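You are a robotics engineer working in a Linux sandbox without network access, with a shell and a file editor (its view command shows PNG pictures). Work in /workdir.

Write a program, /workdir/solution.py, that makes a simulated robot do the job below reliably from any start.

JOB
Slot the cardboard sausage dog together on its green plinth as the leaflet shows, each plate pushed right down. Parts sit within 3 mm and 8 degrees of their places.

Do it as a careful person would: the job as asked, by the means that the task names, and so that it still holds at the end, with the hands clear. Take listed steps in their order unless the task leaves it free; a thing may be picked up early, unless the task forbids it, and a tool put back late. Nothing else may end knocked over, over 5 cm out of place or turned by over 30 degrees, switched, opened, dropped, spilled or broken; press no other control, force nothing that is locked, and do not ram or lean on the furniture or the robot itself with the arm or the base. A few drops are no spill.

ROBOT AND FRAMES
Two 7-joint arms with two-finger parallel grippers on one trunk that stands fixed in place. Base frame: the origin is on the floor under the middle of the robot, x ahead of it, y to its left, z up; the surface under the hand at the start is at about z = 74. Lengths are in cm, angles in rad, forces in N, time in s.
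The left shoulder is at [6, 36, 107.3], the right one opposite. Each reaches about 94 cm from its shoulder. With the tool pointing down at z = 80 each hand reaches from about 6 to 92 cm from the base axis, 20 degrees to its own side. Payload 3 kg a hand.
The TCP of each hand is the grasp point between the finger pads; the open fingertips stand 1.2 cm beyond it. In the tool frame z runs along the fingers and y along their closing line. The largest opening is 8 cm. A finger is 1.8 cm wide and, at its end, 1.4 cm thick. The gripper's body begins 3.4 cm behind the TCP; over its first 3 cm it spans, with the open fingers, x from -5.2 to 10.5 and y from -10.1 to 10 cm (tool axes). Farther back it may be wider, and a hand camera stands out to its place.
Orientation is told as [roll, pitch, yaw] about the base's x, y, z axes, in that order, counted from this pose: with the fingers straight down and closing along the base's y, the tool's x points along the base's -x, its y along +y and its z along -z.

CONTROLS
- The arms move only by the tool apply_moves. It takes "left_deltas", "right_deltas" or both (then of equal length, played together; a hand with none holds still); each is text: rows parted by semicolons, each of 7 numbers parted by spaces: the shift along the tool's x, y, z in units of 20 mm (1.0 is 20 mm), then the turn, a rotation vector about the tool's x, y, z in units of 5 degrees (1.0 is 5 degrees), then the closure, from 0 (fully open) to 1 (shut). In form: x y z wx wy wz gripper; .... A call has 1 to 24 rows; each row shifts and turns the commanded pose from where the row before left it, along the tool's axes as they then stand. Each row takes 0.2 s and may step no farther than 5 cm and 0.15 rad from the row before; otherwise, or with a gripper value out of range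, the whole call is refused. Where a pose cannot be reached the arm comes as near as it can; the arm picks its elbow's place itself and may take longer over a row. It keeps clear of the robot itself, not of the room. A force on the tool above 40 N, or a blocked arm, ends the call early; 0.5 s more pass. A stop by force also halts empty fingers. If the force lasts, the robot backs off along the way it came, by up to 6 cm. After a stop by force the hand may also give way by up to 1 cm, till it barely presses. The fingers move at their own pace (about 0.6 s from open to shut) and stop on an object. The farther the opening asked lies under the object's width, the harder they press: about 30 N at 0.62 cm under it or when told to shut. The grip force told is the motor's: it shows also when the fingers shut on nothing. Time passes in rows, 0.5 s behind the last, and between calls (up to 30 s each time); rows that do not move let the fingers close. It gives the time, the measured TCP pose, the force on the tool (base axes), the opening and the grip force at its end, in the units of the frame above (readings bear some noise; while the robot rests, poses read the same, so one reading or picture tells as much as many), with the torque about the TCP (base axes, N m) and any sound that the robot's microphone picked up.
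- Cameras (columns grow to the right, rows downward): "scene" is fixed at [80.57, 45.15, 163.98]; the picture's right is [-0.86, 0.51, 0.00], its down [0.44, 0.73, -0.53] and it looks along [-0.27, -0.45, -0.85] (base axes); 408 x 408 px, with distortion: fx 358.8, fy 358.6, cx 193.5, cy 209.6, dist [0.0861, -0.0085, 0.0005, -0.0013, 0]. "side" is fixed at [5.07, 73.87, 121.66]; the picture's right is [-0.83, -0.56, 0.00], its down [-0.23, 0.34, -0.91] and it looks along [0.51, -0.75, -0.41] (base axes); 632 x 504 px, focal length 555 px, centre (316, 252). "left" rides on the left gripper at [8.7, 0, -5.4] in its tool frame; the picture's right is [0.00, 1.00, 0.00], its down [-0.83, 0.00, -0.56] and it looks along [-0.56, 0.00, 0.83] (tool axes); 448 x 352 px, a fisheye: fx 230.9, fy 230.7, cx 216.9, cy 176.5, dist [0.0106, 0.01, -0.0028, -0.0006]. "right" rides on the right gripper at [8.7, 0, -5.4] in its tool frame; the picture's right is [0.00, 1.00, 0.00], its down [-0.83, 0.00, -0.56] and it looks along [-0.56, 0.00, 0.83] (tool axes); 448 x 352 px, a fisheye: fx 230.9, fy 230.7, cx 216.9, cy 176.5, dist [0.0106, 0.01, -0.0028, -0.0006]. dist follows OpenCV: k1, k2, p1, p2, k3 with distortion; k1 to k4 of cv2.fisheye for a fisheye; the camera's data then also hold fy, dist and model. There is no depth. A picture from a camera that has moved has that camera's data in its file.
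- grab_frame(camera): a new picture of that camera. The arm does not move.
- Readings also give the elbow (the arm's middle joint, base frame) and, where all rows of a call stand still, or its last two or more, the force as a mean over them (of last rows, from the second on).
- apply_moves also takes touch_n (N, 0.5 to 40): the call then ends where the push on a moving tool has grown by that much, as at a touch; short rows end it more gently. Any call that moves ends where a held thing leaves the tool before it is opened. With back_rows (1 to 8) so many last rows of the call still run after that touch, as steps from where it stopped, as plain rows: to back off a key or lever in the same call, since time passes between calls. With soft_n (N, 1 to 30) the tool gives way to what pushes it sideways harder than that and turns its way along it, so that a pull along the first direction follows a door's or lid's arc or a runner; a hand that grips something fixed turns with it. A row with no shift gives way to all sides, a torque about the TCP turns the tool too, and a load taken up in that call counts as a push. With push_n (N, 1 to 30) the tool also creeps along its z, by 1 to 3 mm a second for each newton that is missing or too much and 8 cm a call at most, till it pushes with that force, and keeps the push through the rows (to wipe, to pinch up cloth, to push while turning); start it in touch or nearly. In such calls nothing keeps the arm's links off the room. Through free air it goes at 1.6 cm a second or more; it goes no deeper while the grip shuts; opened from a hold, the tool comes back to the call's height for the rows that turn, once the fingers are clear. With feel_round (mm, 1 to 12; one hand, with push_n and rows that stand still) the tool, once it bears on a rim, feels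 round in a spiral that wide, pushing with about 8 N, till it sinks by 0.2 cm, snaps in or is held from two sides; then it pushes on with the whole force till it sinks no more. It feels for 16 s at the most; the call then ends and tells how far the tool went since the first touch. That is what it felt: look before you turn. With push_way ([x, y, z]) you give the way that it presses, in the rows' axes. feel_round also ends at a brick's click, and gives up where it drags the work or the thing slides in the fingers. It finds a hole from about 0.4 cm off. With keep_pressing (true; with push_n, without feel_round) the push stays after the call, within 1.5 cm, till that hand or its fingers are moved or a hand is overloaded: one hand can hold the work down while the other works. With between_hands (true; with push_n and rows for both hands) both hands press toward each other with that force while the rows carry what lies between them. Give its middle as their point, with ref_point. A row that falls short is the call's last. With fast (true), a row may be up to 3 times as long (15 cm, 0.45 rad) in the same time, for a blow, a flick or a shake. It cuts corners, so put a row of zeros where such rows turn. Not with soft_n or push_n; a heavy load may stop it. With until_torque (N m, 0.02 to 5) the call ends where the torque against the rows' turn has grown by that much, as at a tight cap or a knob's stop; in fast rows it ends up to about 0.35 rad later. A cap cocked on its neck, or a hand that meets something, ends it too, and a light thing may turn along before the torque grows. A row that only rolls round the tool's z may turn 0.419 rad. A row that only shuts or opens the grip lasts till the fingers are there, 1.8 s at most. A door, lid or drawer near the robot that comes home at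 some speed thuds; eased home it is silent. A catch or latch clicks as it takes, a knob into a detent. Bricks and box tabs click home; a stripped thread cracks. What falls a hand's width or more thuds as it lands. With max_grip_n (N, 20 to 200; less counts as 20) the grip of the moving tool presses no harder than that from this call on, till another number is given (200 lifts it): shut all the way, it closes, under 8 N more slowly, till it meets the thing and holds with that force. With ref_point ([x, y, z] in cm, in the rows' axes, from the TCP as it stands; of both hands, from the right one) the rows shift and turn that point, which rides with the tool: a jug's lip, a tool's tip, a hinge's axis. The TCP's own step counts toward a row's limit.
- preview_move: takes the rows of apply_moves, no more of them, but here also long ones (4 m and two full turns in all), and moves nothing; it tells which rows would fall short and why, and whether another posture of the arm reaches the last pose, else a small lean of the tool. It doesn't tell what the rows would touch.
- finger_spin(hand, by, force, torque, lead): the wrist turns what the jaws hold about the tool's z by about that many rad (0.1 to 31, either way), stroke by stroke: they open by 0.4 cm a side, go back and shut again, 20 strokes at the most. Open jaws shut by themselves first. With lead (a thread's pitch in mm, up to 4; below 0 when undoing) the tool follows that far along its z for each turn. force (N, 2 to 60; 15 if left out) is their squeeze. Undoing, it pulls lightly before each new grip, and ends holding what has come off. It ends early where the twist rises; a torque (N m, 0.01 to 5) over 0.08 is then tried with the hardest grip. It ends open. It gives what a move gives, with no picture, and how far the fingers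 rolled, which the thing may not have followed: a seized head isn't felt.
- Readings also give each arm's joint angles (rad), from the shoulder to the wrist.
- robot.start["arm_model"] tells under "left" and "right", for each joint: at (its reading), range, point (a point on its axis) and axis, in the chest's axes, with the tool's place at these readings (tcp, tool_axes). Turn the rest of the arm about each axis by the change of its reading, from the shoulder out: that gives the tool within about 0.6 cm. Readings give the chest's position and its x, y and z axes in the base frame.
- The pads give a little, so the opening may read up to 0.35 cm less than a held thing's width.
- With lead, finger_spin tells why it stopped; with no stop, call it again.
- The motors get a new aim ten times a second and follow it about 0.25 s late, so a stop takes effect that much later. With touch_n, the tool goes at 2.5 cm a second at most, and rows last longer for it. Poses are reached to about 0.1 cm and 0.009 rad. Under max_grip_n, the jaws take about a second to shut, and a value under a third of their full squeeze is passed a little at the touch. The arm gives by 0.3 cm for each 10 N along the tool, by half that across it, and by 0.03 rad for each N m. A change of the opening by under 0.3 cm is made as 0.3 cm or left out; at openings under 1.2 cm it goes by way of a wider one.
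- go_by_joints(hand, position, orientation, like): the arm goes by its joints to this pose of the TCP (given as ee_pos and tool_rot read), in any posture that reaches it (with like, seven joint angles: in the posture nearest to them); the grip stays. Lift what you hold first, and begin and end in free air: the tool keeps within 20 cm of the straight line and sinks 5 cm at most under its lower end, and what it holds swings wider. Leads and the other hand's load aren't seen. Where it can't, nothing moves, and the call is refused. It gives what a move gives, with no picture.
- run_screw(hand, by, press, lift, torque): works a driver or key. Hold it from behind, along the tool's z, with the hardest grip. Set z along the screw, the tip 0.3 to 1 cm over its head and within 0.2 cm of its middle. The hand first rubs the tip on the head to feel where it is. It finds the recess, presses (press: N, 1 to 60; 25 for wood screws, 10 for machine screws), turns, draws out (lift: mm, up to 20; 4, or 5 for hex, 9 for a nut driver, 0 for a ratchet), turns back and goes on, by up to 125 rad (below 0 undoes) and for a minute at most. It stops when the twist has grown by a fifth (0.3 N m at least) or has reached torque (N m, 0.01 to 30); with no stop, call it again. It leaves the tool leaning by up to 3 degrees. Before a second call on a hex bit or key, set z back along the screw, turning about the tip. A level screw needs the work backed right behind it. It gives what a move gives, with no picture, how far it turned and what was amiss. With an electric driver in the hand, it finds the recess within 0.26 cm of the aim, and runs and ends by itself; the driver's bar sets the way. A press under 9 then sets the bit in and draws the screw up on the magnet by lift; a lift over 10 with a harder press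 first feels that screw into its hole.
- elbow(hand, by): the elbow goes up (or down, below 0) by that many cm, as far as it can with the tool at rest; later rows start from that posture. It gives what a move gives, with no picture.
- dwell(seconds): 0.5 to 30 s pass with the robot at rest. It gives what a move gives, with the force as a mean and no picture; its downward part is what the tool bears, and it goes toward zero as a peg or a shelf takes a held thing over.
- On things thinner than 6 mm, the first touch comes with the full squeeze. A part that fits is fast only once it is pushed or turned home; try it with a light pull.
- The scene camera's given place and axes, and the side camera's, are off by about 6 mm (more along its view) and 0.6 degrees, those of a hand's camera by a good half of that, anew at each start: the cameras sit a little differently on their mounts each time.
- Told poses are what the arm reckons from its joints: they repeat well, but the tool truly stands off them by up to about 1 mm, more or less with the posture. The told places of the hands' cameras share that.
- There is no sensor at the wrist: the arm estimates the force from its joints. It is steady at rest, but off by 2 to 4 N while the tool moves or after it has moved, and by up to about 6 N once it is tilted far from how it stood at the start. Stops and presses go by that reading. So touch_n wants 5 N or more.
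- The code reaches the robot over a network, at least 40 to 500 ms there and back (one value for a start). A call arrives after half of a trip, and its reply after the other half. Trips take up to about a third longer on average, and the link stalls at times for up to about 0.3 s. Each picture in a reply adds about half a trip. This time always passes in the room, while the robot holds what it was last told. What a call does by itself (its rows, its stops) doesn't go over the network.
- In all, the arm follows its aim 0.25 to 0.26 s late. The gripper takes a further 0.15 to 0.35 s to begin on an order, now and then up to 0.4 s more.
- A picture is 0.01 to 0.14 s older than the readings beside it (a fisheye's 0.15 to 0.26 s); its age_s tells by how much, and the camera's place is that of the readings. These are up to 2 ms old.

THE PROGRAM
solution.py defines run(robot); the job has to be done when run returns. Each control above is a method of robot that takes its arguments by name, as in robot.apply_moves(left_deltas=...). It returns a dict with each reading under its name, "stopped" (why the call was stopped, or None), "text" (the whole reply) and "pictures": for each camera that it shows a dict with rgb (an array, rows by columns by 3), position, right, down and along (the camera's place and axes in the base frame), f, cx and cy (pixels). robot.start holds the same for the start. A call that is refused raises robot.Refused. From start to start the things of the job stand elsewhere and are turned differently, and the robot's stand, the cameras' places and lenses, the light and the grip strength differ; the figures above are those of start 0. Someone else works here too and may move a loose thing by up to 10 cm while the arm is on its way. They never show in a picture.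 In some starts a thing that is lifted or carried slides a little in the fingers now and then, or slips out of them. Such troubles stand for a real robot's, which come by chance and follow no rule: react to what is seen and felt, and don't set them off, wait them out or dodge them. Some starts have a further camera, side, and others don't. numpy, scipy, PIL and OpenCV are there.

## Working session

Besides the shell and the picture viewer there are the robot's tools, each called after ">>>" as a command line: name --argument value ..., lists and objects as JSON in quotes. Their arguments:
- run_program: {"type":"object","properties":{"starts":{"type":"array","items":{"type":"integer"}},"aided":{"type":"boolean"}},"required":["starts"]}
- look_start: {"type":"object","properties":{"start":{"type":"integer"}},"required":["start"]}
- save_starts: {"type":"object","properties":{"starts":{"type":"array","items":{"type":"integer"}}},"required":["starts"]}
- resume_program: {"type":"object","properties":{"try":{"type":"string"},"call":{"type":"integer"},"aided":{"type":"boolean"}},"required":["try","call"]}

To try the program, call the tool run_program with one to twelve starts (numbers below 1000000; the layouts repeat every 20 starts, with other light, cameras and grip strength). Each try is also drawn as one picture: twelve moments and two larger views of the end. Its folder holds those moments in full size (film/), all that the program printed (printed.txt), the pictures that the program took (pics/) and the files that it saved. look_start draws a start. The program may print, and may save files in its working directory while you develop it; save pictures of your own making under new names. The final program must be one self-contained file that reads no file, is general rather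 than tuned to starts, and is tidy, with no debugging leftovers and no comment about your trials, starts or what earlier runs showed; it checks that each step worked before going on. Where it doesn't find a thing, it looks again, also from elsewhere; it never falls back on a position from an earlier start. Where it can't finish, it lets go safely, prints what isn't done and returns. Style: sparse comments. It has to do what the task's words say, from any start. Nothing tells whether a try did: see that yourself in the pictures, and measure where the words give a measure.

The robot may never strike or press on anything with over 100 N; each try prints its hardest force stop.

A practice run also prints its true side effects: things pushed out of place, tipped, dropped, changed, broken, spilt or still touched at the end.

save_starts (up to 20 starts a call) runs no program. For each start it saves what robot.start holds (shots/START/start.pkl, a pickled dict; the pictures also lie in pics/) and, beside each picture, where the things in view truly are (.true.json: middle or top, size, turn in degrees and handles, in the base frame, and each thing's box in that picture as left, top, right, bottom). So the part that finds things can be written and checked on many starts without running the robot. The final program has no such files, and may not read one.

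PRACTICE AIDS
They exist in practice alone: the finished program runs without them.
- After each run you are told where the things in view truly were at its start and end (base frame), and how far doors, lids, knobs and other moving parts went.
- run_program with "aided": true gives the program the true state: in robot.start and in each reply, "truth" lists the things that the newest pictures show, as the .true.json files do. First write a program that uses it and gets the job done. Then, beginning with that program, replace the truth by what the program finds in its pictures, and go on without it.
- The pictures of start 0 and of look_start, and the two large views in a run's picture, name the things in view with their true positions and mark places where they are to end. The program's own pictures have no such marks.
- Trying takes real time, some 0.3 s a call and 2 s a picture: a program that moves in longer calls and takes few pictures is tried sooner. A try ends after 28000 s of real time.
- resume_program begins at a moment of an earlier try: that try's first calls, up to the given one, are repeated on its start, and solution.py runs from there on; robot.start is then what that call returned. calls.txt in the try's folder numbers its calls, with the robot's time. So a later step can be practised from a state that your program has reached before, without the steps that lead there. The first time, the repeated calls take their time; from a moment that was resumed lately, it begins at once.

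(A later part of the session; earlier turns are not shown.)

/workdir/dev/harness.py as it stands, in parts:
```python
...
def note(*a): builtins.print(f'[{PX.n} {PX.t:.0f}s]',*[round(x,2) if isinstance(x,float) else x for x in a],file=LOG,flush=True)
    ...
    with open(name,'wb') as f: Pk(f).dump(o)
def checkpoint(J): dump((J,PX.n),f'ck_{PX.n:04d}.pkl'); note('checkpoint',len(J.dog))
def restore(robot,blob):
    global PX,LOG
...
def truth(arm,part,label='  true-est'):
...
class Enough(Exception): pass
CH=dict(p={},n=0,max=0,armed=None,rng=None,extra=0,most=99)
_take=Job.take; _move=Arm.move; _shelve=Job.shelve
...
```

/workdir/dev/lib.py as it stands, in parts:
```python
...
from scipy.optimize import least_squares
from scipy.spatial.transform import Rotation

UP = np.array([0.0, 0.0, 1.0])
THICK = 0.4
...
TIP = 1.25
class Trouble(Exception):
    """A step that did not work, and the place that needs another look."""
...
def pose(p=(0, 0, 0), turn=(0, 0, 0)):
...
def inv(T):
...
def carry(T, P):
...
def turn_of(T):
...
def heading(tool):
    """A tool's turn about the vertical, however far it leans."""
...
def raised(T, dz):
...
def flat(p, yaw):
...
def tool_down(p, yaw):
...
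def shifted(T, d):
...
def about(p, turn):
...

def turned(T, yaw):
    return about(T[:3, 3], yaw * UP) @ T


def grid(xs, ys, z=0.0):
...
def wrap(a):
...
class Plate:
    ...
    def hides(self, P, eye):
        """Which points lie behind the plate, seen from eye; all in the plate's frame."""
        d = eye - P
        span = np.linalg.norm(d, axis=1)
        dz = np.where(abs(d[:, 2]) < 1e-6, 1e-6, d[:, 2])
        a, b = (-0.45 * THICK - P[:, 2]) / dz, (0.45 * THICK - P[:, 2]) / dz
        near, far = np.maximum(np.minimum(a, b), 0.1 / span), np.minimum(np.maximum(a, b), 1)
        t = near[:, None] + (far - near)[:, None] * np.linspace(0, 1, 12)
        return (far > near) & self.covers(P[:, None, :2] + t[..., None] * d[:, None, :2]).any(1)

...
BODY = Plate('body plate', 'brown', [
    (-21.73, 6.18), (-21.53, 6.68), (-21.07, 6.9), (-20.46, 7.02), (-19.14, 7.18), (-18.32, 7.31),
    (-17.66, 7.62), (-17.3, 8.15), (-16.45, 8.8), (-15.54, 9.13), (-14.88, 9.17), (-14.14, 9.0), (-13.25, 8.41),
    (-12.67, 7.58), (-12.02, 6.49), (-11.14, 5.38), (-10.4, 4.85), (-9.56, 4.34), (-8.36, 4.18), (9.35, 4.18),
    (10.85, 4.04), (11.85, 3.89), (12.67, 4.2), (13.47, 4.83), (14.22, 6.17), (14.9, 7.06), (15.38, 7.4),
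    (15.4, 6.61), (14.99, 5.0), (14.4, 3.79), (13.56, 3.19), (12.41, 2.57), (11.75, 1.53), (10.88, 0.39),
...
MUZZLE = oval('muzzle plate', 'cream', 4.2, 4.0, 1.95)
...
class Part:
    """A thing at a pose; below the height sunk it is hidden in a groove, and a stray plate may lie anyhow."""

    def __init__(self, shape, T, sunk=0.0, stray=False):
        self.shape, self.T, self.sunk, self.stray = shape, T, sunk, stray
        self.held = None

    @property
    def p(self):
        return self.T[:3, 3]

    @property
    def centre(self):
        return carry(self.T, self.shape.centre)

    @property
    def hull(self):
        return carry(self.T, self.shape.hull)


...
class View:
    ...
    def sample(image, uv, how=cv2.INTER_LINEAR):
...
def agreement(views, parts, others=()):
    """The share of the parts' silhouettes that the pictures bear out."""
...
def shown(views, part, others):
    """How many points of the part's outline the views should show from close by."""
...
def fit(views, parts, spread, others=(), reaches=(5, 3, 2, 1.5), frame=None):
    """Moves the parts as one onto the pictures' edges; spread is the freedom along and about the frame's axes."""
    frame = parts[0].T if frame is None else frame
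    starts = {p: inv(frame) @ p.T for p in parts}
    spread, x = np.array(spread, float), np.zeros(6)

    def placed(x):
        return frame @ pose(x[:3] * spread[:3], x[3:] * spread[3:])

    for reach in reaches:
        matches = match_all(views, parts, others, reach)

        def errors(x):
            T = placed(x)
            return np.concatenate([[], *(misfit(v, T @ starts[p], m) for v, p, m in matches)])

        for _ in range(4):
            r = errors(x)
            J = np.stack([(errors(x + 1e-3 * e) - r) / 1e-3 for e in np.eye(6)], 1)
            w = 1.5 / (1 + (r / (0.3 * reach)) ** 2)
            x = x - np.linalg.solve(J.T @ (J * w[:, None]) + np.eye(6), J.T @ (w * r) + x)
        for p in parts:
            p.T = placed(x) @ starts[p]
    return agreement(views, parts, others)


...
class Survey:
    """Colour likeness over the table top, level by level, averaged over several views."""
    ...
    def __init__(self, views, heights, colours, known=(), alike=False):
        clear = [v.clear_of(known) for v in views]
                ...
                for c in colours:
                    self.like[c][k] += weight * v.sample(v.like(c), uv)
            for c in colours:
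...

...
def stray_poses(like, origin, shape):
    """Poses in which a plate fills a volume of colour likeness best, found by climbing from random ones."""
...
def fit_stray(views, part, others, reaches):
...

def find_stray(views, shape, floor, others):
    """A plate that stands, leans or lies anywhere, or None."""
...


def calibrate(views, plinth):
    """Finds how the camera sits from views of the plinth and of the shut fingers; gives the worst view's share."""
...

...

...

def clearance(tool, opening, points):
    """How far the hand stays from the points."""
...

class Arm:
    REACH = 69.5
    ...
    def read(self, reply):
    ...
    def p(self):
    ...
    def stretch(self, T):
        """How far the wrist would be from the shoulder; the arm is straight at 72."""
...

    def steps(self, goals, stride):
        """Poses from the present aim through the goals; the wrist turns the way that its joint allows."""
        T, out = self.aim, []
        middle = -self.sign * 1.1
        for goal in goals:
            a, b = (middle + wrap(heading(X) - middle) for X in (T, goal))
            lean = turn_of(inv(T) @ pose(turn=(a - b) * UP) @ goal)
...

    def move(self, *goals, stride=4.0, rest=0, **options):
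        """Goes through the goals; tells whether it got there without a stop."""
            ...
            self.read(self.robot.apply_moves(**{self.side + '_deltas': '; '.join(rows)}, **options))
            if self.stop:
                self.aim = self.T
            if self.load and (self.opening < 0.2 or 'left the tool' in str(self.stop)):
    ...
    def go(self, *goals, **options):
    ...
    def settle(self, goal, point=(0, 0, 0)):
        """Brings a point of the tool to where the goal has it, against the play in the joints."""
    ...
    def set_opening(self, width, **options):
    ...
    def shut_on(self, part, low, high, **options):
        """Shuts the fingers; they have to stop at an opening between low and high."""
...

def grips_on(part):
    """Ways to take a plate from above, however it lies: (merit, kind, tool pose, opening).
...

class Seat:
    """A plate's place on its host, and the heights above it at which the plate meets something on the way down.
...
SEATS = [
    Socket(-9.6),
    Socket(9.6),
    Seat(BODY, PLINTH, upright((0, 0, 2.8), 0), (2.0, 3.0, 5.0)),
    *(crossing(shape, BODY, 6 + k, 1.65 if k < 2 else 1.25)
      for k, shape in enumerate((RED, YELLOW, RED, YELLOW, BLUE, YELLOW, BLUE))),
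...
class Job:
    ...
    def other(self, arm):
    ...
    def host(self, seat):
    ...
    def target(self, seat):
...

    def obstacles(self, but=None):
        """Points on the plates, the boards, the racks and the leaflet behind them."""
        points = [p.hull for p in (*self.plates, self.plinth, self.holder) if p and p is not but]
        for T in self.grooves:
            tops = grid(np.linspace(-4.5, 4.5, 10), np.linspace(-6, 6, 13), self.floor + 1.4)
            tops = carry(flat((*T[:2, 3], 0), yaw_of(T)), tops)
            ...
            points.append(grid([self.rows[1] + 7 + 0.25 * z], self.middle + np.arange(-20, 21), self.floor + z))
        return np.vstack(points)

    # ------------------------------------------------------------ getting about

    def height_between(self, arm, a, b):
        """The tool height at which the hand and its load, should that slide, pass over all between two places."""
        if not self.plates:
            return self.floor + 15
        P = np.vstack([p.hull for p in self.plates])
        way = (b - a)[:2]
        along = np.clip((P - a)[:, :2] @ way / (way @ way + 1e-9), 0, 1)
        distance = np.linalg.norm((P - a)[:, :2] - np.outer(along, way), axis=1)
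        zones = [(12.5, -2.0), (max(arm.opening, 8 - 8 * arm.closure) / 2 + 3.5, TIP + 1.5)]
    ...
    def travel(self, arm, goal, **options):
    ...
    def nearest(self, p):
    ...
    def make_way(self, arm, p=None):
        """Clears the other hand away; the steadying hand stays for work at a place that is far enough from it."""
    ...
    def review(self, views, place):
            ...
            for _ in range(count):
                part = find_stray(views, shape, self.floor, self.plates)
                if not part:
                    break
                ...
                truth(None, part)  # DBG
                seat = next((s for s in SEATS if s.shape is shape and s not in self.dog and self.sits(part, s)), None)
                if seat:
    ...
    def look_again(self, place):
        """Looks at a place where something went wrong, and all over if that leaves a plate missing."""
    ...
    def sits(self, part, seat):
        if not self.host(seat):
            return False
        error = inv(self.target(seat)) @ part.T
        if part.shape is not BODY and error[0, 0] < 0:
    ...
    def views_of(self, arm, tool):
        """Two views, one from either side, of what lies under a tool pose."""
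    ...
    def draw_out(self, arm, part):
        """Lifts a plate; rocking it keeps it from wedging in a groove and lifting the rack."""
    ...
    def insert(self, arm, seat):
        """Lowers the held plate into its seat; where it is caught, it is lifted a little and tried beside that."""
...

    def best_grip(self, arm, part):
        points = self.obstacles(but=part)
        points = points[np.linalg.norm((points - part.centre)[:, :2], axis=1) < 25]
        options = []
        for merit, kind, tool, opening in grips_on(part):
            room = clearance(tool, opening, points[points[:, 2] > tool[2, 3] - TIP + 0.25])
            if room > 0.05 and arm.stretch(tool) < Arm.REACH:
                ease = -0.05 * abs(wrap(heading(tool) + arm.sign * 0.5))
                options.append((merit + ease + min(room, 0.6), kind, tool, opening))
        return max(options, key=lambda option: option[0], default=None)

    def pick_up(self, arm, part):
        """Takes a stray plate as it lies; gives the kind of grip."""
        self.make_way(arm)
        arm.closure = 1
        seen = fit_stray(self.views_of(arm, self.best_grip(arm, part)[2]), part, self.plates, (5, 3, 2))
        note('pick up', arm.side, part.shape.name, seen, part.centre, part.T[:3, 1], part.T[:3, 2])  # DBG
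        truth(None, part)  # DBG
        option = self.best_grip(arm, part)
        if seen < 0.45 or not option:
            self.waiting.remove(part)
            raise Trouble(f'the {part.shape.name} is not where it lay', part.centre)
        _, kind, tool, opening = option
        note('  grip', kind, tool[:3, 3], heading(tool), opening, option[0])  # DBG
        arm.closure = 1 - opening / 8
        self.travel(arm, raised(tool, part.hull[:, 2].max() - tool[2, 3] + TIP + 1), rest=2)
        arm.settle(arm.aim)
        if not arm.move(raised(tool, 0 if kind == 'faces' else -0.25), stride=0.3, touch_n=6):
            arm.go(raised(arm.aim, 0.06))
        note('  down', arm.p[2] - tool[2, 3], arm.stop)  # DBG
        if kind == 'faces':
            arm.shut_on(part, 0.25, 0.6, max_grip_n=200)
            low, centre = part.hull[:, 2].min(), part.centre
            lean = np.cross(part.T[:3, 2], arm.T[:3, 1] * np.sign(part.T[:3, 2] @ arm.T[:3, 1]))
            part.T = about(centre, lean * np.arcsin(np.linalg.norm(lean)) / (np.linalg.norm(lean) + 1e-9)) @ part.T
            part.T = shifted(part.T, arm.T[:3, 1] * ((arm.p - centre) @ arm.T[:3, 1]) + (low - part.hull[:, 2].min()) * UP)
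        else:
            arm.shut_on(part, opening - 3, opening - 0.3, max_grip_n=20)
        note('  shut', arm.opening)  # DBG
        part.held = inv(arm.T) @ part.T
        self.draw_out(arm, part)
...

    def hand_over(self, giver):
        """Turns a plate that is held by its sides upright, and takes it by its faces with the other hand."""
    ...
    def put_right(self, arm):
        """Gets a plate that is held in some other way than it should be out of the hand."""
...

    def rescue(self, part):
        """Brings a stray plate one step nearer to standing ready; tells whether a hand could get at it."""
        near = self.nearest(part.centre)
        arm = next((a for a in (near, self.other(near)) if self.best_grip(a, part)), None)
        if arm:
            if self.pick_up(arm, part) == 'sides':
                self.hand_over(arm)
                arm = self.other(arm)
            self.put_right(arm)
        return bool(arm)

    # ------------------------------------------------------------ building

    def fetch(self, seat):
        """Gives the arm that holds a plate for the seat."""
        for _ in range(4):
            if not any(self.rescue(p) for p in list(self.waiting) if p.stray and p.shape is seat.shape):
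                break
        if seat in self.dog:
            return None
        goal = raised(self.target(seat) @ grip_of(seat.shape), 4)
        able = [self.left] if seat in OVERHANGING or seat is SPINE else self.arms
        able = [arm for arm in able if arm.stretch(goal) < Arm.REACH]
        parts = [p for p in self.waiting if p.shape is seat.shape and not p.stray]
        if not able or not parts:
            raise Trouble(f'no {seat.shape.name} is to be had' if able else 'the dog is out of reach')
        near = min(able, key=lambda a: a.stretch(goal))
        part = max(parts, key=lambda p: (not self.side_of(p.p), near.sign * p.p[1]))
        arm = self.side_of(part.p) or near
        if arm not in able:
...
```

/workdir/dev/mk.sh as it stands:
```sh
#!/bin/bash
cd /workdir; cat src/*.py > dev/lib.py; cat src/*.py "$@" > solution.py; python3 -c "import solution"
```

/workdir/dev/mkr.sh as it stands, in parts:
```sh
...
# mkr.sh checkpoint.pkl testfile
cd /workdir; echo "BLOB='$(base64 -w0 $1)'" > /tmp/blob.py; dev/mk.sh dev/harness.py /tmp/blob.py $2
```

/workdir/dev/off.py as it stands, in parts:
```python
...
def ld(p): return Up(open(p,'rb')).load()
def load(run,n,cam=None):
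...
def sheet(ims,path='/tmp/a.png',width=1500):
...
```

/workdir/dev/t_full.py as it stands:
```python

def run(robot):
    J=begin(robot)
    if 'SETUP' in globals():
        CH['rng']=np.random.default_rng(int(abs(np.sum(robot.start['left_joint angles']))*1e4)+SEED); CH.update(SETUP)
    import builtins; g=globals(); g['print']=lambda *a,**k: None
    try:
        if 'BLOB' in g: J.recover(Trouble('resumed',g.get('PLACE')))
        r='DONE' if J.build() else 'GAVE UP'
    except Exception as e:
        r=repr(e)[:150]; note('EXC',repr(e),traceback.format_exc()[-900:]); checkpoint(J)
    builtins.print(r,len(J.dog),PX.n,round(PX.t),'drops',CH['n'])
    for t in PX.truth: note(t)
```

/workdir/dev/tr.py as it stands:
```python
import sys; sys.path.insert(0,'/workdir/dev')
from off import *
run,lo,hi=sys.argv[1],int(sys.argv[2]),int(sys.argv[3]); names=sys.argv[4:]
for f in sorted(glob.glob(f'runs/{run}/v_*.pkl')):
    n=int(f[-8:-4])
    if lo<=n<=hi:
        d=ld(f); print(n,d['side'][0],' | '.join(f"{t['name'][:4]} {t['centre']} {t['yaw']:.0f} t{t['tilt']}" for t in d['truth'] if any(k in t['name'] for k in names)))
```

```bash
cd /workdir && cp -r src dev/src_020 && python3 - <<'E'
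import re
def sub(f,a,b):
    s=open(f).read(); assert s.count(a)==1,(f,a[:60],s.count(a)); open(f,'w').write(s.replace(a,b))
def between(f,a,b,new):
    s=open(f).read(); i=s.index(a); j=s.index(b,i); open(f,'w').write(s[:i]+new+s[j:])
A,B,C,D,E=[f'src/{n}.py' for n in ('a_shapes','b_vision','c_find','d_arm','e_job')]
sub(A,"from scipy.spatial.transform","from scipy.spatial import cKDTree\nfrom scipy.spatial.transform")
sub(A,"t = near[:, None] + (far - near)[:, None] * np.linspace(0, 1, 12)","t = np.clip(near[:, None] + (far - near)[:, None] * np.linspace(0, 1, 12), 0, 1)")
sub(A,'''def turned(T, yaw):''','''def turn_onto(a, b):
    """The shortest turn that brings the direction a onto b."""
    axis = np.cross(a, b)
    size = np.linalg.norm(axis) + 1e-9
    return axis / size * np.arctan2(size, a @ b)


def turned(T, yaw):''')
sub(A,'''    @property
    def hull(self):
        return carry(self.T, self.shape.hull)''','''    @property
    def hull(self):
        return carry(self.T, self.shape.hull)

    @property
    def normal(self):
        return self.T[:3, 2] * (1 if self.T[2, 2] > 0 else -1)

    def laid(self):
        """The plate's pose once it has turned level about its centre."""
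        return about(self.centre, turn_onto(self.normal, UP)) @ self.T''')
sub(C,"weight * v.sample(v.like(c), uv)","weight * v.sample(v.like(c), uv) ** (3 if alike and c != 'cream' else 1)")
between(C,"def find_stray(","def calibrate(",'''def evidence(views, part, others):
    """The agreement of the views with a plate, counting for less where little of it shows."""
    return agreement(views, [part], others) * min(shown(views, part, others) / len(part.shape.points), 1)


def find_stray(views, shape, floor, others, likely=()):
    """A plate that is at one of the likely poses, or stands, leans or lies anywhere; or None."""
    for T in likely:
        part = Part(shape, T, stray=True)
        fit_stray(views, part, others, (4, 2, 1.5))
        note('   likely', evidence(views, part, others))  # DBG
        if evidence(views, part, others) > 0.65:
            return part
    heights = floor + np.arange(0.2, 17, Survey.STEP)
    like = Survey(views, heights, [shape.colour], others, alike=True).like[shape.colour]
    ranked = []
    for T in stray_poses(like, np.array([Survey.XS[0], Survey.YS[0], heights[0]]), shape):
        for k in range(1 if shape is BODY else 8):
            part = Part(shape, T @ about(shape.centre, k * np.pi / 4 * UP), stray=True)
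            fit_stray(views, part, others, (8, 5, 3, 2))
            ranked.append((evidence(views, part, others), part))
        note('   fits', np.array([r[0] for r in ranked[-8:]]))  # DBG
        if max(r[0] for r in ranked) > 0.75:
            break
    seen, part = max(ranked, key=lambda r: r[0], default=(0, None))
    if seen > 0.4:
        fit_stray(views, part, others, (10, 6, 3, 2))
        if evidence(views, part, others) > (0.62 if shape is MUZZLE else 0.55):
            return part
    return None


''')
between(D,"def clearance(","class Arm",'''def clearance(tool, opening, points, beyond=TIP - 0.25):
    """How far the hand stays from the points; what lies level with the fingertips may be touched."""
    q, w = carry(inv(tool), points), opening / 2
    q = q[q[:, 2] < beyond]
    q[:, 1] = abs(q[:, 1])
    boxes = (((-0.9, w, -4), (0.9, w + 1.5, TIP)), ((-1.1, w, -4), (1.1, w + 2.4, -0.4)),
             ((-3.3, -1, -12), (3.3, 10.2, -3.4)), ((0, -1, -12), (10.5, 2.5, -3.4)),
             ((-5.5, -1, -25), (5.5, 5.5, -9)))
    return min(np.maximum(low - q, q - high).max(1).min(initial=9) for low, high in boxes)


''')
between(D,"    def move(self","            if self.stop:\n                self.aim = self.T",'''    def rows(self, path):
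        steps = (inv(a) @ b for a, b in zip([self.aim, *path], path))
        rows = ((*d[:3, 3] / 2, *np.degrees(turn_of(d)) / 5, self.closure) for d in steps)
        return {self.side + '_deltas': '; '.join(' '.join(f'{v:.5f}' for v in row) for row in rows)}

    def can_reach(self, *goals):
        if any(self.stretch(T) > self.REACH for T in goals):
            return False
        path = self.steps(goals, 6)
        reply = self.robot.preview_move(**self.rows(path[::-(len(path) // 24 + 1)][::-1]))
        note('   preview', reply['text'][:130]) if 'short' in reply['text'] else 0  # DBG
        return not any('fall short' in key for key in reply)

    def move(self, *goals, stride=4.0, rest=0, **options):
        """Goes through the goals; tells whether it got there without a stop."""
        path = self.steps(goals, stride)
        path += [path[-1] if path else self.aim] * rest
        for i in range(0, len(path), 24):
            self.read(self.robot.apply_moves(**self.rows(path[i:i + 24]), **options))
            self.aim = path[i:i + 24][-1]
''')
sub(D,"            if self.stop:\n                self.aim = self.T","            if self.stop or 'push_n' in options and i + 24 >= len(path):\n                self.aim = self.T")
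between(E,"def grips_on(","class Seat:",'''def grips_on(part, asides=(0, 0.6, -0.6, 1.3, -1.3), depths=(2.2, 1.3), margins=(1.6, 0.9)):
    """Ways to take a plate however it lies: (merit, kind, tool pose, opening).

    The kinds: by its 'faces', by its 'sides' so that the other hand can take it over, or by any other 'edges'.
    """
    shape, slope = part.shape, np.arccos(min(part.normal[2], 1))
    middle = carry(part.T, (-1.2, 2.1, 0)) if shape is BODY else part.centre
    frames = []
    if slope < 0.9:
        way = -part.laid()[:3, 0] if shape is BODY else part.laid()[:3, 1]
        lean = pose(middle, turn_onto(UP, part.normal) * (slope > 0.1))
        frames += [(kind, lean @ flat((0, 0, 0), np.arctan2(way[1], way[0]) + k * np.pi / 2))
                   for k, kind in enumerate(('sides', 'edges', 'edges', 'edges'))]
    if slope > 0.2:
        frames += [(kind, flat(middle, np.arctan2(part.normal[1], part.normal[0]) + k * np.pi / 2))
                   for k, kind in enumerate(('edges', 'faces') * 2) if kind == 'edges' or slope > 0.75]
    points = carry(part.T, np.vstack([shape.face + z * UP for z in (-THICK / 2, THICK / 2)]))
    for kind, frame in frames:
        P = carry(inv(frame), points)
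        first = -9.6 if shape is BODY and kind == 'sides' else 0
        for aside, depth, margin in product(asides, depths if kind == 'faces' else depths[:1], margins):
            Q = P[abs(P[:, 0] - first - aside) < 0.9]
            if not len(Q) or (kind != 'faces' and abs(aside) > 0.7):
                continue
            top = Q[:, 2].max()
            tip = top - depth if kind == 'faces' else max(Q[:, 2].min(), -0.9, top - 4.2)
            y = Q[Q[:, 2] >= tip, 1]
            if np.ptp(y) + margin <= 8:
                merit = 0.15 * (depth + margin - abs(aside)) - 0.6 * (kind == 'edges') - 2 * (1 - frame[2, 2])
                tool = frame @ tool_down((first + aside, (y.min() + y.max()) / 2, tip + TIP), 0)
                yield merit, kind, tool, np.ptp(y) + margin


''')
sub(E,'''    def obstacles(self, but=None):
        """Points on the plates, the boards, the racks and the leaflet behind them."""
        points = [p.hull for p in (*self.plates, self.plinth, self.holder) if p and p is not but]
''','''    def obstacles(self, but=None):
        """Points on the plates, the boards, the racks and the leaflet behind them."""
        points = [p.hull for p in (*self.plates, self.plinth, self.holder) if p and p is not but]
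        points += [carry(p.T, p.shape.face[::23]) for p in self.plates if p is not but]
''')
sub(E,'''        return np.vstack(points)

''','''        return np.vstack(points)

    def surroundings(self, part):
        """The obstacles and the table round a plate."""
        points, span = self.obstacles(but=part), np.arange(-13, 13.1, 1.3)
        near = points[np.linalg.norm((points - part.centre)[:, :2], axis=1) < 24]
        return np.vstack([near, grid(part.centre[0] + span, part.centre[1] + span, self.floor)])

    def on_table(self, p):
        return self.rows[0] - 2.5 < p[0] < self.rows[1] + 2 and abs(p[1] - self.middle) < 37

''')
sub(E,'''                part = find_stray(views, shape, self.floor, self.plates)
''','''                seats = [s for s in SEATS if s.shape is shape and s not in self.dog and self.host(s)]
                part = find_stray(views, shape, self.floor, self.plates, [self.target(s) for s in seats[:1]])
''')
sub(E,"seat = next((s for s in SEATS if s.shape is shape and s not in self.dog and self.sits(part, s)), None)","seat = next((s for s in seats if self.sits(part, s)), None)")
sub(E,'''        if not self.host(seat):
            return False
''','')
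between(E,"    def best_grip(","    def hand_over(",'''    def best_grip(self, arm, part):
        points, options = self.surroundings(part), []
        for merit, kind, tool, opening in grips_on(part):
            room = clearance(tool, opening, points)
            if room > 0.05:
                ease = -0.05 * abs(wrap(heading(tool) + arm.sign * 0.5))
                options.append((merit + ease + min(room, 0.6), kind, tool, opening))
        options.sort(key=lambda option: -option[0])
        return next((o[1:] for o in options if arm.can_reach(o[2] @ pose(-12 * UP), o[2])), None)

    def approach(self, arm, tool, short):
        """Comes in along the fingers of a hand that may lean, and stays short of the pose."""
        start = tool @ pose(-(short + 3 + 20 * (1 + tool[2, 2])) * UP)
        self.travel(arm, tool_down(start[:3, 3] + UP, heading(tool)))
        arm.go(start, tool @ pose(-short * UP), stride=1.5, rest=1)

    def straighten(self, arm):
        arm.go(raised(arm.aim, 2), raised(tool_down(arm.p, heading(arm.T)), 6), stride=1.5)

    def pick_up(self, arm, part, kind, tool, opening):
        """Takes a stray plate as it lies."""
        note('  grip', arm.side, part.shape.name, kind, tool[:3, 3], tool[:3, 2], heading(tool), opening)  # DBG
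        arm.closure = 1 - opening / 8
        self.approach(arm, tool, TIP + 1 - carry(inv(tool), part.hull)[:, 2].min())
        arm.settle(arm.aim)
        if not arm.move(tool @ pose((0 if kind == 'faces' else 0.25) * UP), stride=0.3, touch_n=6):
            arm.go(arm.aim @ pose(-0.06 * UP))
        note('  down', (inv(tool) @ arm.T)[2, 3], arm.stop)  # DBG
        if kind == 'faces':
            arm.shut_on(part, 0.25, 0.6, max_grip_n=200)
            low, centre, jaw = part.hull[:, 2].min(), part.centre, arm.T[:3, 1]
            part.T = about(centre, turn_onto(part.normal, jaw * np.sign(part.normal @ jaw))) @ part.T
            part.T = shifted(part.T, jaw * ((arm.p - centre) @ jaw) + (low - part.hull[:, 2].min()) * UP)
        else:
            arm.shut_on(part, opening - 3, opening - 0.3, max_grip_n=20)
        note('  shut', arm.opening)  # DBG
        part.held = inv(arm.T) @ part.T
        self.draw_out(arm, part)
        self.straighten(arm)

    def drags_of(self, part, points):
        """Ways (shift, turn) in which a plate can slide to where there is room to grip it, the best first."""
        low, high = part.hull[:, 2].min(), part.hull[:, 2].max()
        shadow = cKDTree(carry(part.T, part.shape.face[::3])[:, :2])
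        things = points[(points[:, 2] > self.floor + 0.5) & (points[:, 2] < high + 0.3)]
        things = things[np.linalg.norm((things - part.centre)[:, :2], axis=1) < 16]
        grips = list(grips_on(Part(part.shape, part.laid()), (0,), (2.2,), (1.6,)))

        def met(shift, yaw):
            P = carry(inv(pose(shift) @ about(part.centre, yaw * UP)), things)
            return P[shadow.query(P[:, :2], distance_upper_bound=0.5)[0] < 0.5]

        options, at_first = [], np.sum(met(0 * UP, 0)[:, 2] > low + 0.3)
        shifts = [r * np.array([np.cos(a), np.sin(a), 0]) for r in (1.5, 3, 5, 7, 10) for a in np.arange(16) * np.pi / 8]
        for shift, yaw in product([0 * UP, *shifts], (0, 0.4, -0.4, 0.8, -0.8, 1.3, -1.3)):
            under = met(shift, yaw)
            borne = len(under) and np.linalg.norm((under - part.centre)[:, :2], axis=1).min() < 0.7
            if not self.on_table(part.centre + shift) or np.any(under[:, 2] > low + 0.3) or len(under) and not borne:
                continue
            if any(np.sum(met(k * shift, k * yaw)[:, 2] > low + 0.3) > at_first for k in (0.15, 0.3, 0.5, 0.75)):
                continue
            drop = under[:, 2].max(initial=self.floor) + THICK / 2 - part.centre[2]
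            change = pose(shift + drop * UP) @ about(part.centre, yaw * UP)
            rooms = [(merit, clearance(change @ tool, opening, points)) for merit, _, tool, opening in grips]
            gain = max((merit + min(room, 1.5) for merit, room in rooms if room > 0.2), default=-2)
            length = np.linalg.norm(shift)
            options.append((gain - 0.3 * abs(yaw) + (-0.06 if gain > -2 else 0.06) * length, shift, yaw))
        return [o[1:] for o in sorted(options, key=lambda o: -o[0]) if o[1].any() or o[2]]

    def drag(self, arm, part):
        """Slides a plate that cannot be gripped from under the fingertips; tells whether there was a way."""
        points, face, presses = self.surroundings(part), carry(part.T, part.shape.face), []
        spots = part.centre + 0.6 * (part.hull[::len(part.hull) // 8] - part.centre)
        for spot, yaw, lean in product([part.centre, *spots], np.arange(12) * np.pi / 6, (0, 0.45)):
            tool = tool_down(spot, yaw) @ pose(turn=(0, lean, 0))
            below = face[np.all(abs(carry(inv(flat(spot, yaw)), face)[:, :2]) < (0.9, 1.4), 1)]
            if len(below) > 20:
                tool = raised(tool @ pose((-0.9 * (lean > 0), 0, -TIP)), below[:, 2].max() + THICK / 2 - spot[2])
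                merit = min(clearance(tool, 0, points), 0.8) - lean - 0.15 * np.linalg.norm(spot - part.centre)
                presses.append((merit - 0.05 * abs(wrap(yaw + arm.sign * 0.5)), tool))
        presses = [tool for _, tool in sorted(presses, key=lambda p: -p[0]) if clearance(tool, 0, points) > 0.15][:25]
        drop = self.floor + THICK - part.hull[:, 2].mean()
        for (shift, yaw), tool in product(self.drags_of(part, points)[:60], presses):
            path = [pose(k * shift) @ about(part.centre, k * yaw * UP) @ tool for k in np.linspace(0, 1, 7)]
            if all(clearance(T, 0, points) > 0.15 for T in path) and arm.can_reach(raised(tool, 12), *path):
                break
        else:
            return False
        note('drag', arm.side, part.shape.name, part.centre, shift, yaw, tool[:3, 3], tool[:3, 2], heading(tool))  # DBG
        arm.closure = 1
        self.approach(arm, tool, 1.2)
        self.waiting.remove(part)
        if not arm.move(raised(tool, -1), stride=0.4, touch_n=6):
            height = arm.p[2] - tool[2, 3]
            arm.move(*(raised(T, height) for T in path), stride=0.35, push_n=6, push_way=list(-tool[2, :3]))
            note('  dragged', height, arm.p - path[-1][:3, 3], arm.stop, arm.force)  # DBG
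        self.straighten(arm)
        self.look_again(part.centre + shift)
        return True

    def lay_flat(self, arm):
        """Lays the held plate down where there is room to take it by its sides."""
        part, points, options = arm.load, self.obstacles(), []
        self.make_way(arm)
        spots = grid(np.arange(self.rows[0] - 2, self.rows[1], 1.5), self.middle + arm.sign * np.arange(-18, 37, 1.5))
        free = cKDTree(points[:, :2]).query(spots[:, :2])[0]
        for side in (1, -1):
            tool = tool_down((0, 0, 0), 0)
            normal = side * (tool @ part.held)[:3, 2]
            if normal[2] < -0.1:
                continue
            fall = turn_onto(normal, UP)
            tilt = 0.6 * fall / np.linalg.norm(fall) if normal[2] < 0.6 else 0 * fall
            tool = pose(turn=tilt) @ tool
            hull = carry(tool @ part.held, part.shape.hull)
            lying = Part(part.shape, about(hull[hull[:, 2].argmin()], fall - tilt) @ tool @ part.held)
            origin = lying.centre
            while clearance(tool, 8, grid(range(-12, 13), range(-12, 13), origin[2] - 0.6), 9) < 0.15:
                origin[2] -= 0.2
            lying.T = shifted(lying.T, origin - lying.centre - 0.5 * UP)
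            _, _, pinch, opening = next(grips_on(lying))
            for k, yaw in product(np.argsort(-free)[:30], np.arange(12) * np.pi / 6):
                W = flat(spots[k] + (self.floor + 0.7) * UP, yaw) @ pose(-origin)
                room = min(clearance(W @ tool, 8, points), clearance(W @ pinch, opening, points), 2)
                strain = max(max(arm.stretch(W @ T) for T in (tool, pinch)) - 64, 0)
                twist = max(abs(wrap(heading(W @ T) + arm.sign * 0.8)) for T in (tool, pinch))
                options.append((room + 0.3 * min(free[k], 7) - strain - 0.2 * twist, W @ tool, spots[k]))
        options.sort(key=lambda option: -option[0])
        goal, spot = next((o[1:] for o in options[:40] if arm.can_reach(raised(o[1], 12), o[1])), options[0][1:])
        note('lay flat', spot, goal[:3, 2], heading(goal), options[0][0])  # DBG
        self.travel(arm, raised(tool_down(goal[:3, 3], heading(goal)), 8))
        arm.go(raised(goal, 5))
        arm.move(goal, stride=0.5, touch_n=6)
        arm.set_opening(min(arm.opening + 3, 8))
        arm.go(arm.aim @ pose(-3 * UP), stride=0.7)
        self.straighten(arm)
        self.look_again(spot + self.floor * UP)

''')
between(E,"    def rescue(","    # ------------------------------------------------------------ building",'''    def rescue(self, part):
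        """Brings a stray plate one step nearer to standing ready; tells whether a hand could get at it."""
        near = self.nearest(part.centre)
        self.make_way(near)
        near.closure = 1
        views = self.views_of(near, tool_down(part.centre, np.arctan2(*part.normal[1::-1]) + np.pi / 2))
        seen = fit_stray(views, part, self.plates, (5, 3, 2))
        note('rescue', near.side, part.shape.name, seen, part.centre, part.T[:3, 1], part.T[:3, 2])  # DBG
        truth(None, part)  # DBG
        if seen < 0.45:
            self.waiting.remove(part)
            raise Trouble(f'the {part.shape.name} is not where it lay', part.centre)
        arms = [arm for arm in (near, self.other(near)) if arm.stretch(tool_down(part.centre, 0)) < Arm.REACH]
        for arm in arms:
            self.make_way(arm)
            if grip := self.best_grip(arm, part):
                self.pick_up(arm, part, *grip)
                if grip[0] == 'sides':
                    self.hand_over(arm)
                    arm = self.other(arm)
                self.put_right(arm)
                return True
        for arm in arms:
            self.make_way(arm)
            if self.drag(arm, part):
                return True
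        return False

''')
sub(E,"for _ in range(4):\n            if not any(self.rescue","for _ in range(6):\n            if not any(self.rescue")
E
dev/mk.sh && cat > /tmp/q.py <<'E'
import sys; sys.path.insert(0,'/workdir/dev')
from bench import *
class Stop(Exception): pass
Arm.can_reach=lambda a,*g: all(a.stretch(T)<a.REACH for T in g)
def ap(*a): raise Stop
Job.approach=ap; lib.note=print
for k,c in ((11,94),(15,111),(6,201),(13,253),(10,256),(8,169)):
    run=f'runs/020_start{k}'
    J,n=ld(f'{run}/ck_{c:04d}.pkl'); p=[p for p in J.waiting if p.stray][0]
    if k==6: fit_stray([load(run,n) for n in (47,49,51,54)],p,J.plates,(12,8,5,3,2))
    a=J.nearest(p.centre); t=time.time(); g=J.best_grip(a,p)
    print(k,p.shape.name,p.centre,a.side,g and (g[0],g[1][:3,3],g[1][:3,2],heading(g[1]),g[2]))
    try: print(J.drag(a,p))
    except Stop: pass
    print(f'{time.time()-t:.1f}s')
E
python3 /tmp/q.py 2>&1 | sed 's/np.float..//g; s/array//g' | cut -c1-220
```

```text
11 leg plate [ 67.984 -14.456  76.348] right None
drag right leg plate [ 67.984 -14.456  76.348] [3. 0. 0.] 0.8 [ 68.392 -12.823  77.866] [ 0.  0. -1.] 4.1887902047863905
0.6s
15 leg plate [57.549  0.544 74.837] left None
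drag left leg plate [57.549  0.544 74.837] [0. 7. 0.] 0.4 [58.285  1.084 76.306] [ 0.  0. -1.] 1.0471975511965976
1.2s
6 leg plate [59.888 29.87  79.032] left ('sides', ([60.747, 30.505, 79.607]), ([-0.378, -0.377, -0.846]), (3.4989462937815246), (6.300000000034682))
drag left leg plate [59.888 29.87  79.032] [7.071 7.071 0.   ] 0 [59.888 29.87  81.45 ] [ 0.  0. -1.] -0.5235987755982994
0.3s
13 yellow rib [61.111 11.312 75.851] left ('edges', ([60.583, 11.026, 76.329]), ([ 0.,  0., -1.]), (0.49638103473137196), (7.603310146521588))
drag left yellow rib [61.111 11.312 75.851] [-1.913 -4.619  0.   ] 0.4 [59.627 10.539 77.008] [ 0.  0. -1.] 0.5235987755982988
0.3s
10 red rib [77.261  0.91  74.947] left None
False
0.8s
8 red rib [45.769 13.338 74.855] left ('sides', ([45.685, 13.283, 75.872]), ([ 0.,  0., -1.]), (2.146375032406441), (7.203995100059521))
drag left red rib [45.769 13.338 74.855] [1.5 0.  0. ] 0 [45.769 13.338 76.321] [ 0.  0. -1.] -0.5235987755982994
0.7s
```

```bash
cd /workdir && python3 - <<'E'
def sub(f,a,b):
    s=open(f).read(); assert s.count(a)==1,(f,a[:60],s.count(a)); open(f,'w').write(s.replace(a,b))
sub('src/d_arm.py',"if any(self.stretch(T) > self.REACH for T in goals):","if any(self.stretch(T) > self.REACH + 2 for T in goals):")
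sub('src/e_job.py',"if arm.stretch(tool_down(part.centre, 0)) < Arm.REACH]","if arm.stretch(tool_down(part.centre, 0)) < 76]")
sub('dev/harness.py',"note('checkpoint',len(J.dog))\n","note('checkpoint',len(J.dog)); until(J)\ndef until(J):\n    if len(J.dog)>=globals().pop('UNTIL',99) : raise Enough('until')\n    if 'UNTIL0' in globals(): globals()['UNTIL']=UNTIL0\n")
sub('dev/harness.py',"def until(J):\n    if len(J.dog)>=globals().pop('UNTIL',99) : raise Enough('until')\n    if 'UNTIL0' in globals(): globals()['UNTIL']=UNTIL0\n","def until(J):\n    if len(J.dog)>=globals().get('UNTIL',99): globals()['UNTIL']=99; raise Enough('until')\n")
E
cat > dev/res.sh <<'E'
#!/bin/bash
# res.sh RUN_startK call 'extra python'
cd /workdir; printf -v n %04d $2; echo "BLOB='$(base64 -w0 runs/$1/ck_$n.pkl)'" > /tmp/blob.py; echo "$3" >> /tmp/blob.py; dev/mk.sh dev/harness.py /tmp/blob.py dev/t_full.py
E
cat > dev/lg.sh <<'E'
#!/bin/bash
# lg.sh run [tail n] [width] [extra filter]
sed 's/array//g; s/np.float64//g; s/stopped in row.*/STOP/' runs/$1/log.txt | grep -v "checkpoint\|'name'\|cand\|fits\|likely\|held true\|${4:-XXXX}" | sed 's/  */ /g' | cut -c1-${3:-150} | tail -n ${2:-30}
E
chmod +x dev/*.sh; dev/res.sh 020_start11 94 'UNTIL=2'
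```

```text
(no output)
```

>>> resume_program --try "runs/020_start11" --call 94 --aided true

```text
start 11: the program ran to its end; ended at 3293 s after 1236 calls; force stops 0; side effects: sausage legs is still touched; picture: runs/021_start11/film.png
truly, at the start (base frame, cm): green plinth middle [64.6, 5.9, 75.3], turned -99.0 degrees; body plate middle [51.9, 5.1, 79.8], turned -86.0 degrees; leg plate middle [70.1, 39.8, 79.4], turned -86.0 degrees; leg plate middle [74.2, -18.0, 79.4], turned -86.0 degrees; red rib middle [63.3, 30.5, 78.2], turned -86.0 degrees; yellow rib middle [55.9, 30.0, 77.9], turned -86.0 degrees; red rib middle [67.4, -27.3, 78.2], turned -86.0 degrees; yellow rib middle [60.1, -27.9, 77.9], turned -86.0 degrees; blue rib middle [52.0, -19.6, 77.7], turned -86.0 degrees; yellow rib middle [52.7, -28.4, 77.9], turned -86.0 degrees; blue rib middle [59.4, -19.1, 77.7], turned -86.0 degrees; green collar middle [62.7, 39.3, 78.4], turned -86.0 degrees; head plate middle [70.7, 31.1, 77.7], turned -86.0 degrees; muzzle plate middle [48.5, 29.5, 77.0], turned -86.0 degrees; nose plate middle [47.9, 38.3, 76.5], turned -86.0 degrees; ear plate middle [55.3, 38.8, 78.2], turned -86.0 degrees
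truly, at the end (base frame, cm): green plinth middle [64.5, 3.8, 75.3], turned -98.0 degrees; body plate middle [51.9, 5.1, 79.8], turned -86.0 degrees; leg plate middle [65.9, 13.3, 79.4], turned -8.0 degrees; leg plate middle [51.0, -20.5, 89.4], turned -24.0 degrees; red rib middle [63.3, 30.5, 78.2], turned -86.0 degrees; yellow rib middle [56.0, 30.0, 77.9], turned -86.0 degrees; red rib middle [63.7, -24.5, 78.2], turned -85.0 degrees; yellow rib middle [56.3, -25.2, 77.9], turned -85.0 degrees; blue rib middle [48.2, -17.0, 77.7], turned -85.0 degrees; yellow rib middle [48.9, -25.8, 77.9], turned -85.0 degrees; blue rib middle [55.5, -16.4, 77.7], turned -85.0 degrees; green collar middle [62.7, 39.3, 78.4], turned -86.0 degrees; head plate middle [70.7, 31.0, 77.7], turned -86.0 degrees; muzzle plate middle [48.6, 29.5, 77.0], turned -86.0 degrees; nose plate middle [48.0, 38.3, 76.5], turned -86.0 degrees; ear plate middle [55.3, 38.8, 78.2], turned -86.0 degrees
GAVE UP 1 1330 3293 drops 0
```

```bash
cd /workdir && dev/lg.sh 021_start11 1000 190 | head -n 48
```

```text
[98 153s] rescue right leg plate 0.81 [ 67.95 -14.43 76.24] [-0.98 0.18 0. ] [ 0. -0.01 1. ]
[98 153s] true-est leg plate [ 0.05 -0.07 -0.04] dyaw 0.3 tilt 90
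[100 156s] drag right leg plate [ 67.95 -14.43 76.24] [3. 0. 0.] 0.8 [ 68.35 -12.8 77.7 ] [ 0. 0. -1.] 4.19
[107 179s] dragged -0.1 [ 0.11 -0.02 -0.06] None [-2.3 -0.2 6.4]
[118 200s] present? red rib 0.02
[118 200s] present? yellow rib 0.24
[118 200s] present? yellow rib 0.22
[118 200s] present? blue rib 0.04
[118 200s] present? blue rib 0.01
[118 200s] present? ear plate 0.09
[118 200s] found ear plate [ 62.66 -12.44 76.87] [-0.09 1. -0.02] [ 1. 0.09 -0.01]
[118 200s] true-est ear plate [-7.36 51.24 1.33] dyaw 17.3 tilt 0
[123 215s] take right leg plate 0.1 [0.14 0.01 0.06] [ 0.39 -0.17 -0.02]
[123 215s] true-est leg plate [ 3.42 -4.04 -0.06] dyaw 78.0 tilt 0
[123 215s] SETBACK the leg plate is not where it stood [62.49 17.34 75.07]
[185 358s] found leg plate [ 66.91 -10.17 76.35] [-0.61 0.79 0.04] [ 0.03 -0.03 1. ]
[185 358s] true-est leg plate [-0.01 -0.13 -0.15] dyaw -0.3 tilt 90
[190 373s] rescue right leg plate 0.87 [ 66.94 -10.2 76.29] [-0.61 0.79 0.03] [ 0.02 -0.03 1. ]
[190 373s] true-est leg plate [-0.04 -0.1 -0.09] dyaw -0.5 tilt 90
[191 373s] grip right leg plate edges [66.2 -9.24 77.28] [ 0. 0. -1.] 0.65 7.61
[196 381s] down 0.01 None
[197 386s] shut 6.11
[200 394s] lay flat [45.82 -6.22 0. ] [ 0. 0. -1.] -0.0 1.14
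[216 422s] present? blue rib 0.53
[268 553s] present? leg plate 0.47
[278 579s] present? yellow rib 0.53
[278 579s] present? blue rib 0.41
[288 604s] present? blue rib 0.54
[288 604s] present? blue rib 0.48
[298 630s] present? blue rib 0.44
[298 630s] present? ear plate 0.53
[298 630s] SETBACK no leg plate is to be had None
[350 760s] present? leg plate 0.42
[360 786s] present? blue rib 0.39
[370 812s] present? blue rib 0.48
[380 838s] present? blue rib 0.45
[380 838s] present? ear plate 0.5
[380 838s] SETBACK no leg plate is to be had None
[432 969s] present? leg plate 0.42
[442 996s] present? blue rib 0.38
[452 1022s] present? blue rib 0.49
[462 1048s] present? blue rib 0.46
[462 1048s] present? ear plate 0.5
[462 1048s] SETBACK no leg plate is to be had None
[514 1180s] present? leg plate 0.44
[524 1206s] present? yellow rib 0.54
[524 1206s] present? blue rib 0.4
[534 1233s] present? blue rib 0.49
```

```bash
cd /workdir && python3 dev/tr.py 021_start11 90 230 leg blue | cut -c1-200 | awk '{k=$0; sub(/^[0-9]+ . /,"",k); if(k!=p) print; p=k}'; sed -n '98,112p;196,210p' runs/021_start11/calls.txt | tr '\n' ';'; cat > /tmp/q.py <<'E'
import sys; sys.path.insert(0,'/workdir/dev')
from off import *
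run='runs/021_start11'
ns=[int(f[-8:-4]) for f in sorted(glob.glob(run+'/v_*.pkl'))]
pick=[98]+[n for n in ns if n>107][:2]+[190]+[n for n in ns if n>200][:2]
print(pick)
sheet([np.clip(load(run,n).rgb*1.2,0,255).astype(np.uint8) for n in pick],width=1400)
E
python3 /tmp/q.py
```

```text
96 r leg  [65.9, 13.3, 79.4] -8 t0 | leg  [68.0, -14.5, 76.2] -100 t90 | blue [52.1, -19.6, 77.7] -86 t0 | blue [59.4, -19.1, 77.7] -86 t0
111 r leg  [65.9, 13.3, 79.4] -8 t0 | leg  [66.9, -10.3, 76.2] -143 t90 | blue [48.2, -17.0, 77.7] -85 t0 | blue [55.5, -16.4, 77.7] -85 t0
209 r leg  [65.9, 13.3, 79.4] -8 t0 | leg  [45.1, -6.3, 89.5] -93 t90 | blue [48.2, -17.0, 77.7] -85 t0 | blue [55.5, -16.4, 77.7] -85 t0
211 r leg  [65.9, 13.3, 79.4] -8 t0 | leg  [39.2, -7.4, 89.5] -162 t90 | blue [48.2, -17.0, 77.7] -85 t0 | blue [55.5, -16.4, 77.7] -85 t0
213 r leg  [65.9, 13.3, 79.4] -8 t0 | leg  [42.6, -6.6, 89.5] 112 t90 | blue [48.2, -17.0, 77.7] -85 t0 | blue [55.5, -16.4, 77.7] -85 t0
216 r leg  [65.9, 13.3, 79.4] -8 t0 | leg  [46.4, -5.0, 89.4] -25 t90 | blue [48.2, -17.0, 77.7] -85 t0 | blue [55.5, -16.4, 77.7] -85 t0
220 l leg  [65.9, 13.3, 79.4] -8 t0 | leg  [50.8, -34.9, 95.4] -133 t90 | blue [48.2, -17.0, 77.7] -85 t0 | blue [55.5, -16.4, 77.7] -85 t0
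98 153.2 s grab_frame;99 156.3 s apply_moves;100 157.0 s preview_move;101 162.4 s apply_moves;102 163.4 s apply_moves;103 165.0 s apply_moves;104 166.9 s apply_moves;105 172.4 s apply_moves;106 177.9 s apply_moves;107 178.9 s apply_moves;108 180.6 s apply_moves;109 181.6 s apply_moves;110 186.4 s apply_moves;111 186.5 s grab_frame;112 189.2 s apply_moves;196 380.7 s apply_moves;197 386.5 s apply_moves;198 391.9 s apply_moves;199 393.8 s apply_moves;200 394.8 s preview_move;201 397.1 s apply_moves;202 397.9 s apply_moves;203 400.7 s apply_moves;204 402.1 s apply_moves;205 403.8 s apply_moves;206 405.4 s apply_moves;207 406.2 s apply_moves;208 409.2 s apply_moves;209 409.3 s grab_frame;210 412.0 s apply_moves;[98, 111, 113, 190, 209, 211]
```

View /tmp/a.png

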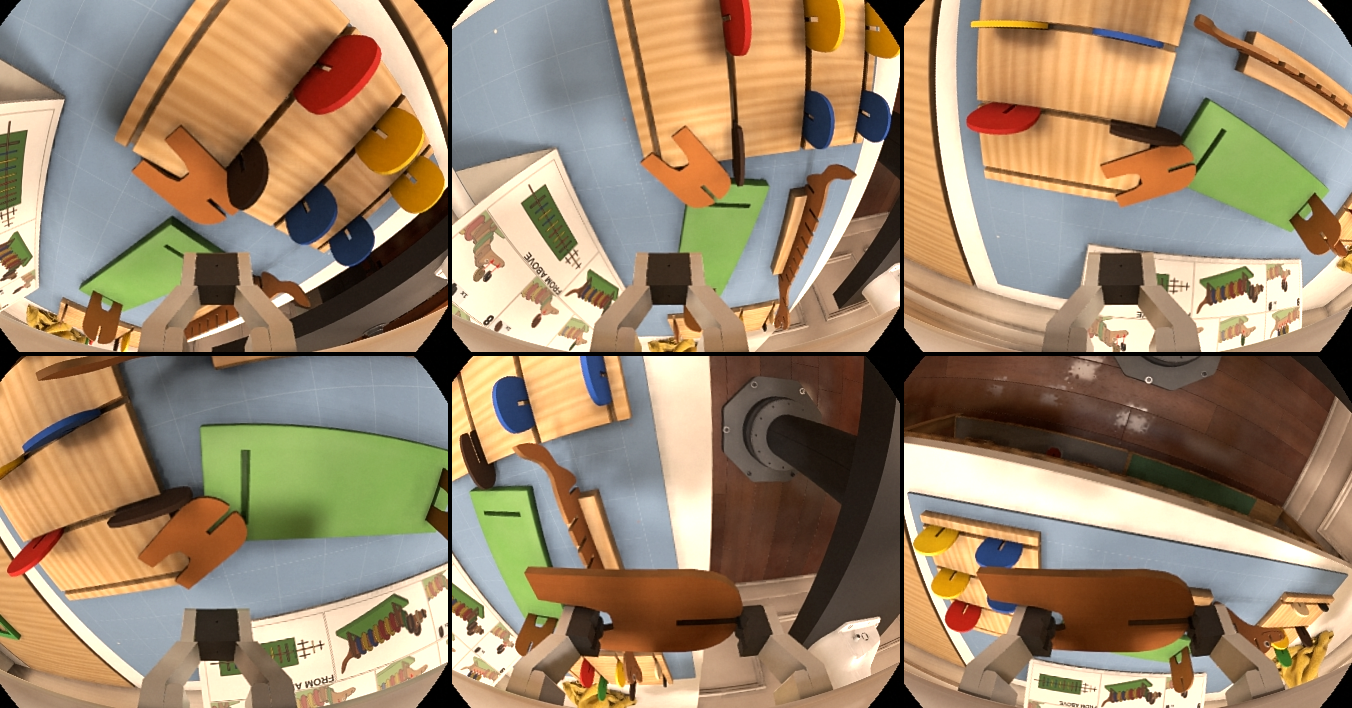

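```bash
cd /workdir && cat > dev/ed.py <<'E'
A,B,C,D,E=[f'/workdir/src/{n}.py' for n in ('a_shapes','b_vision','c_find','d_arm','e_job')]
H='/workdir/dev/harness.py'
def sub(f,a,b):
    s=open(f).read(); assert s.count(a)==1,(f,a[:60],s.count(a)); open(f,'w').write(s.replace(a,b))
def between(f,a,b,new):
    s=open(f).read(); assert s.count(a)==1,(a,s.count(a)); i=s.index(a); j=s.index(b,i); open(f,'w').write(s[:i]+new+s[j:])
E
PYTHONPATH=dev python3 - <<'X'
from ed import *
sub(D,'''    def steps(self, goals, stride):''','''    def twist(self, T):
        """How far the wrist would be turned from the middle of its range."""
        return wrap(heading(T) + self.sign * 1.1)

    def steps(self, goals, stride):''')
sub(D,'''        middle = -self.sign * 1.1
''','')
sub(D,"a, b = (middle + wrap(heading(X) - middle) for X in (T, goal))","a, b = self.twist(T), self.twist(goal)")
sub(D,"if any(self.stretch(T) > self.REACH + 2 for T in goals):","if any(self.stretch(T) > self.REACH + 2 or abs(self.twist(T)) > 2.65 for T in goals):")
sub(E,"            if not len(Q) or (kind != 'faces' and abs(aside) > 0.7):\n                continue\n","""            span = np.ptp(P[abs(P[:, 0] - first - aside) < 1.6, 1]) if len(Q) else np.inf
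            if not len(Q) or (kind != 'faces' and (abs(aside) > 0.7 or span > 7.6)):
                continue
""")
sub(H,"most=99)","most=4)")
X
dev/res.sh 020_start11 94 'UNTIL=2; ATTEMPTS=3'
```

```text
(no output)
```

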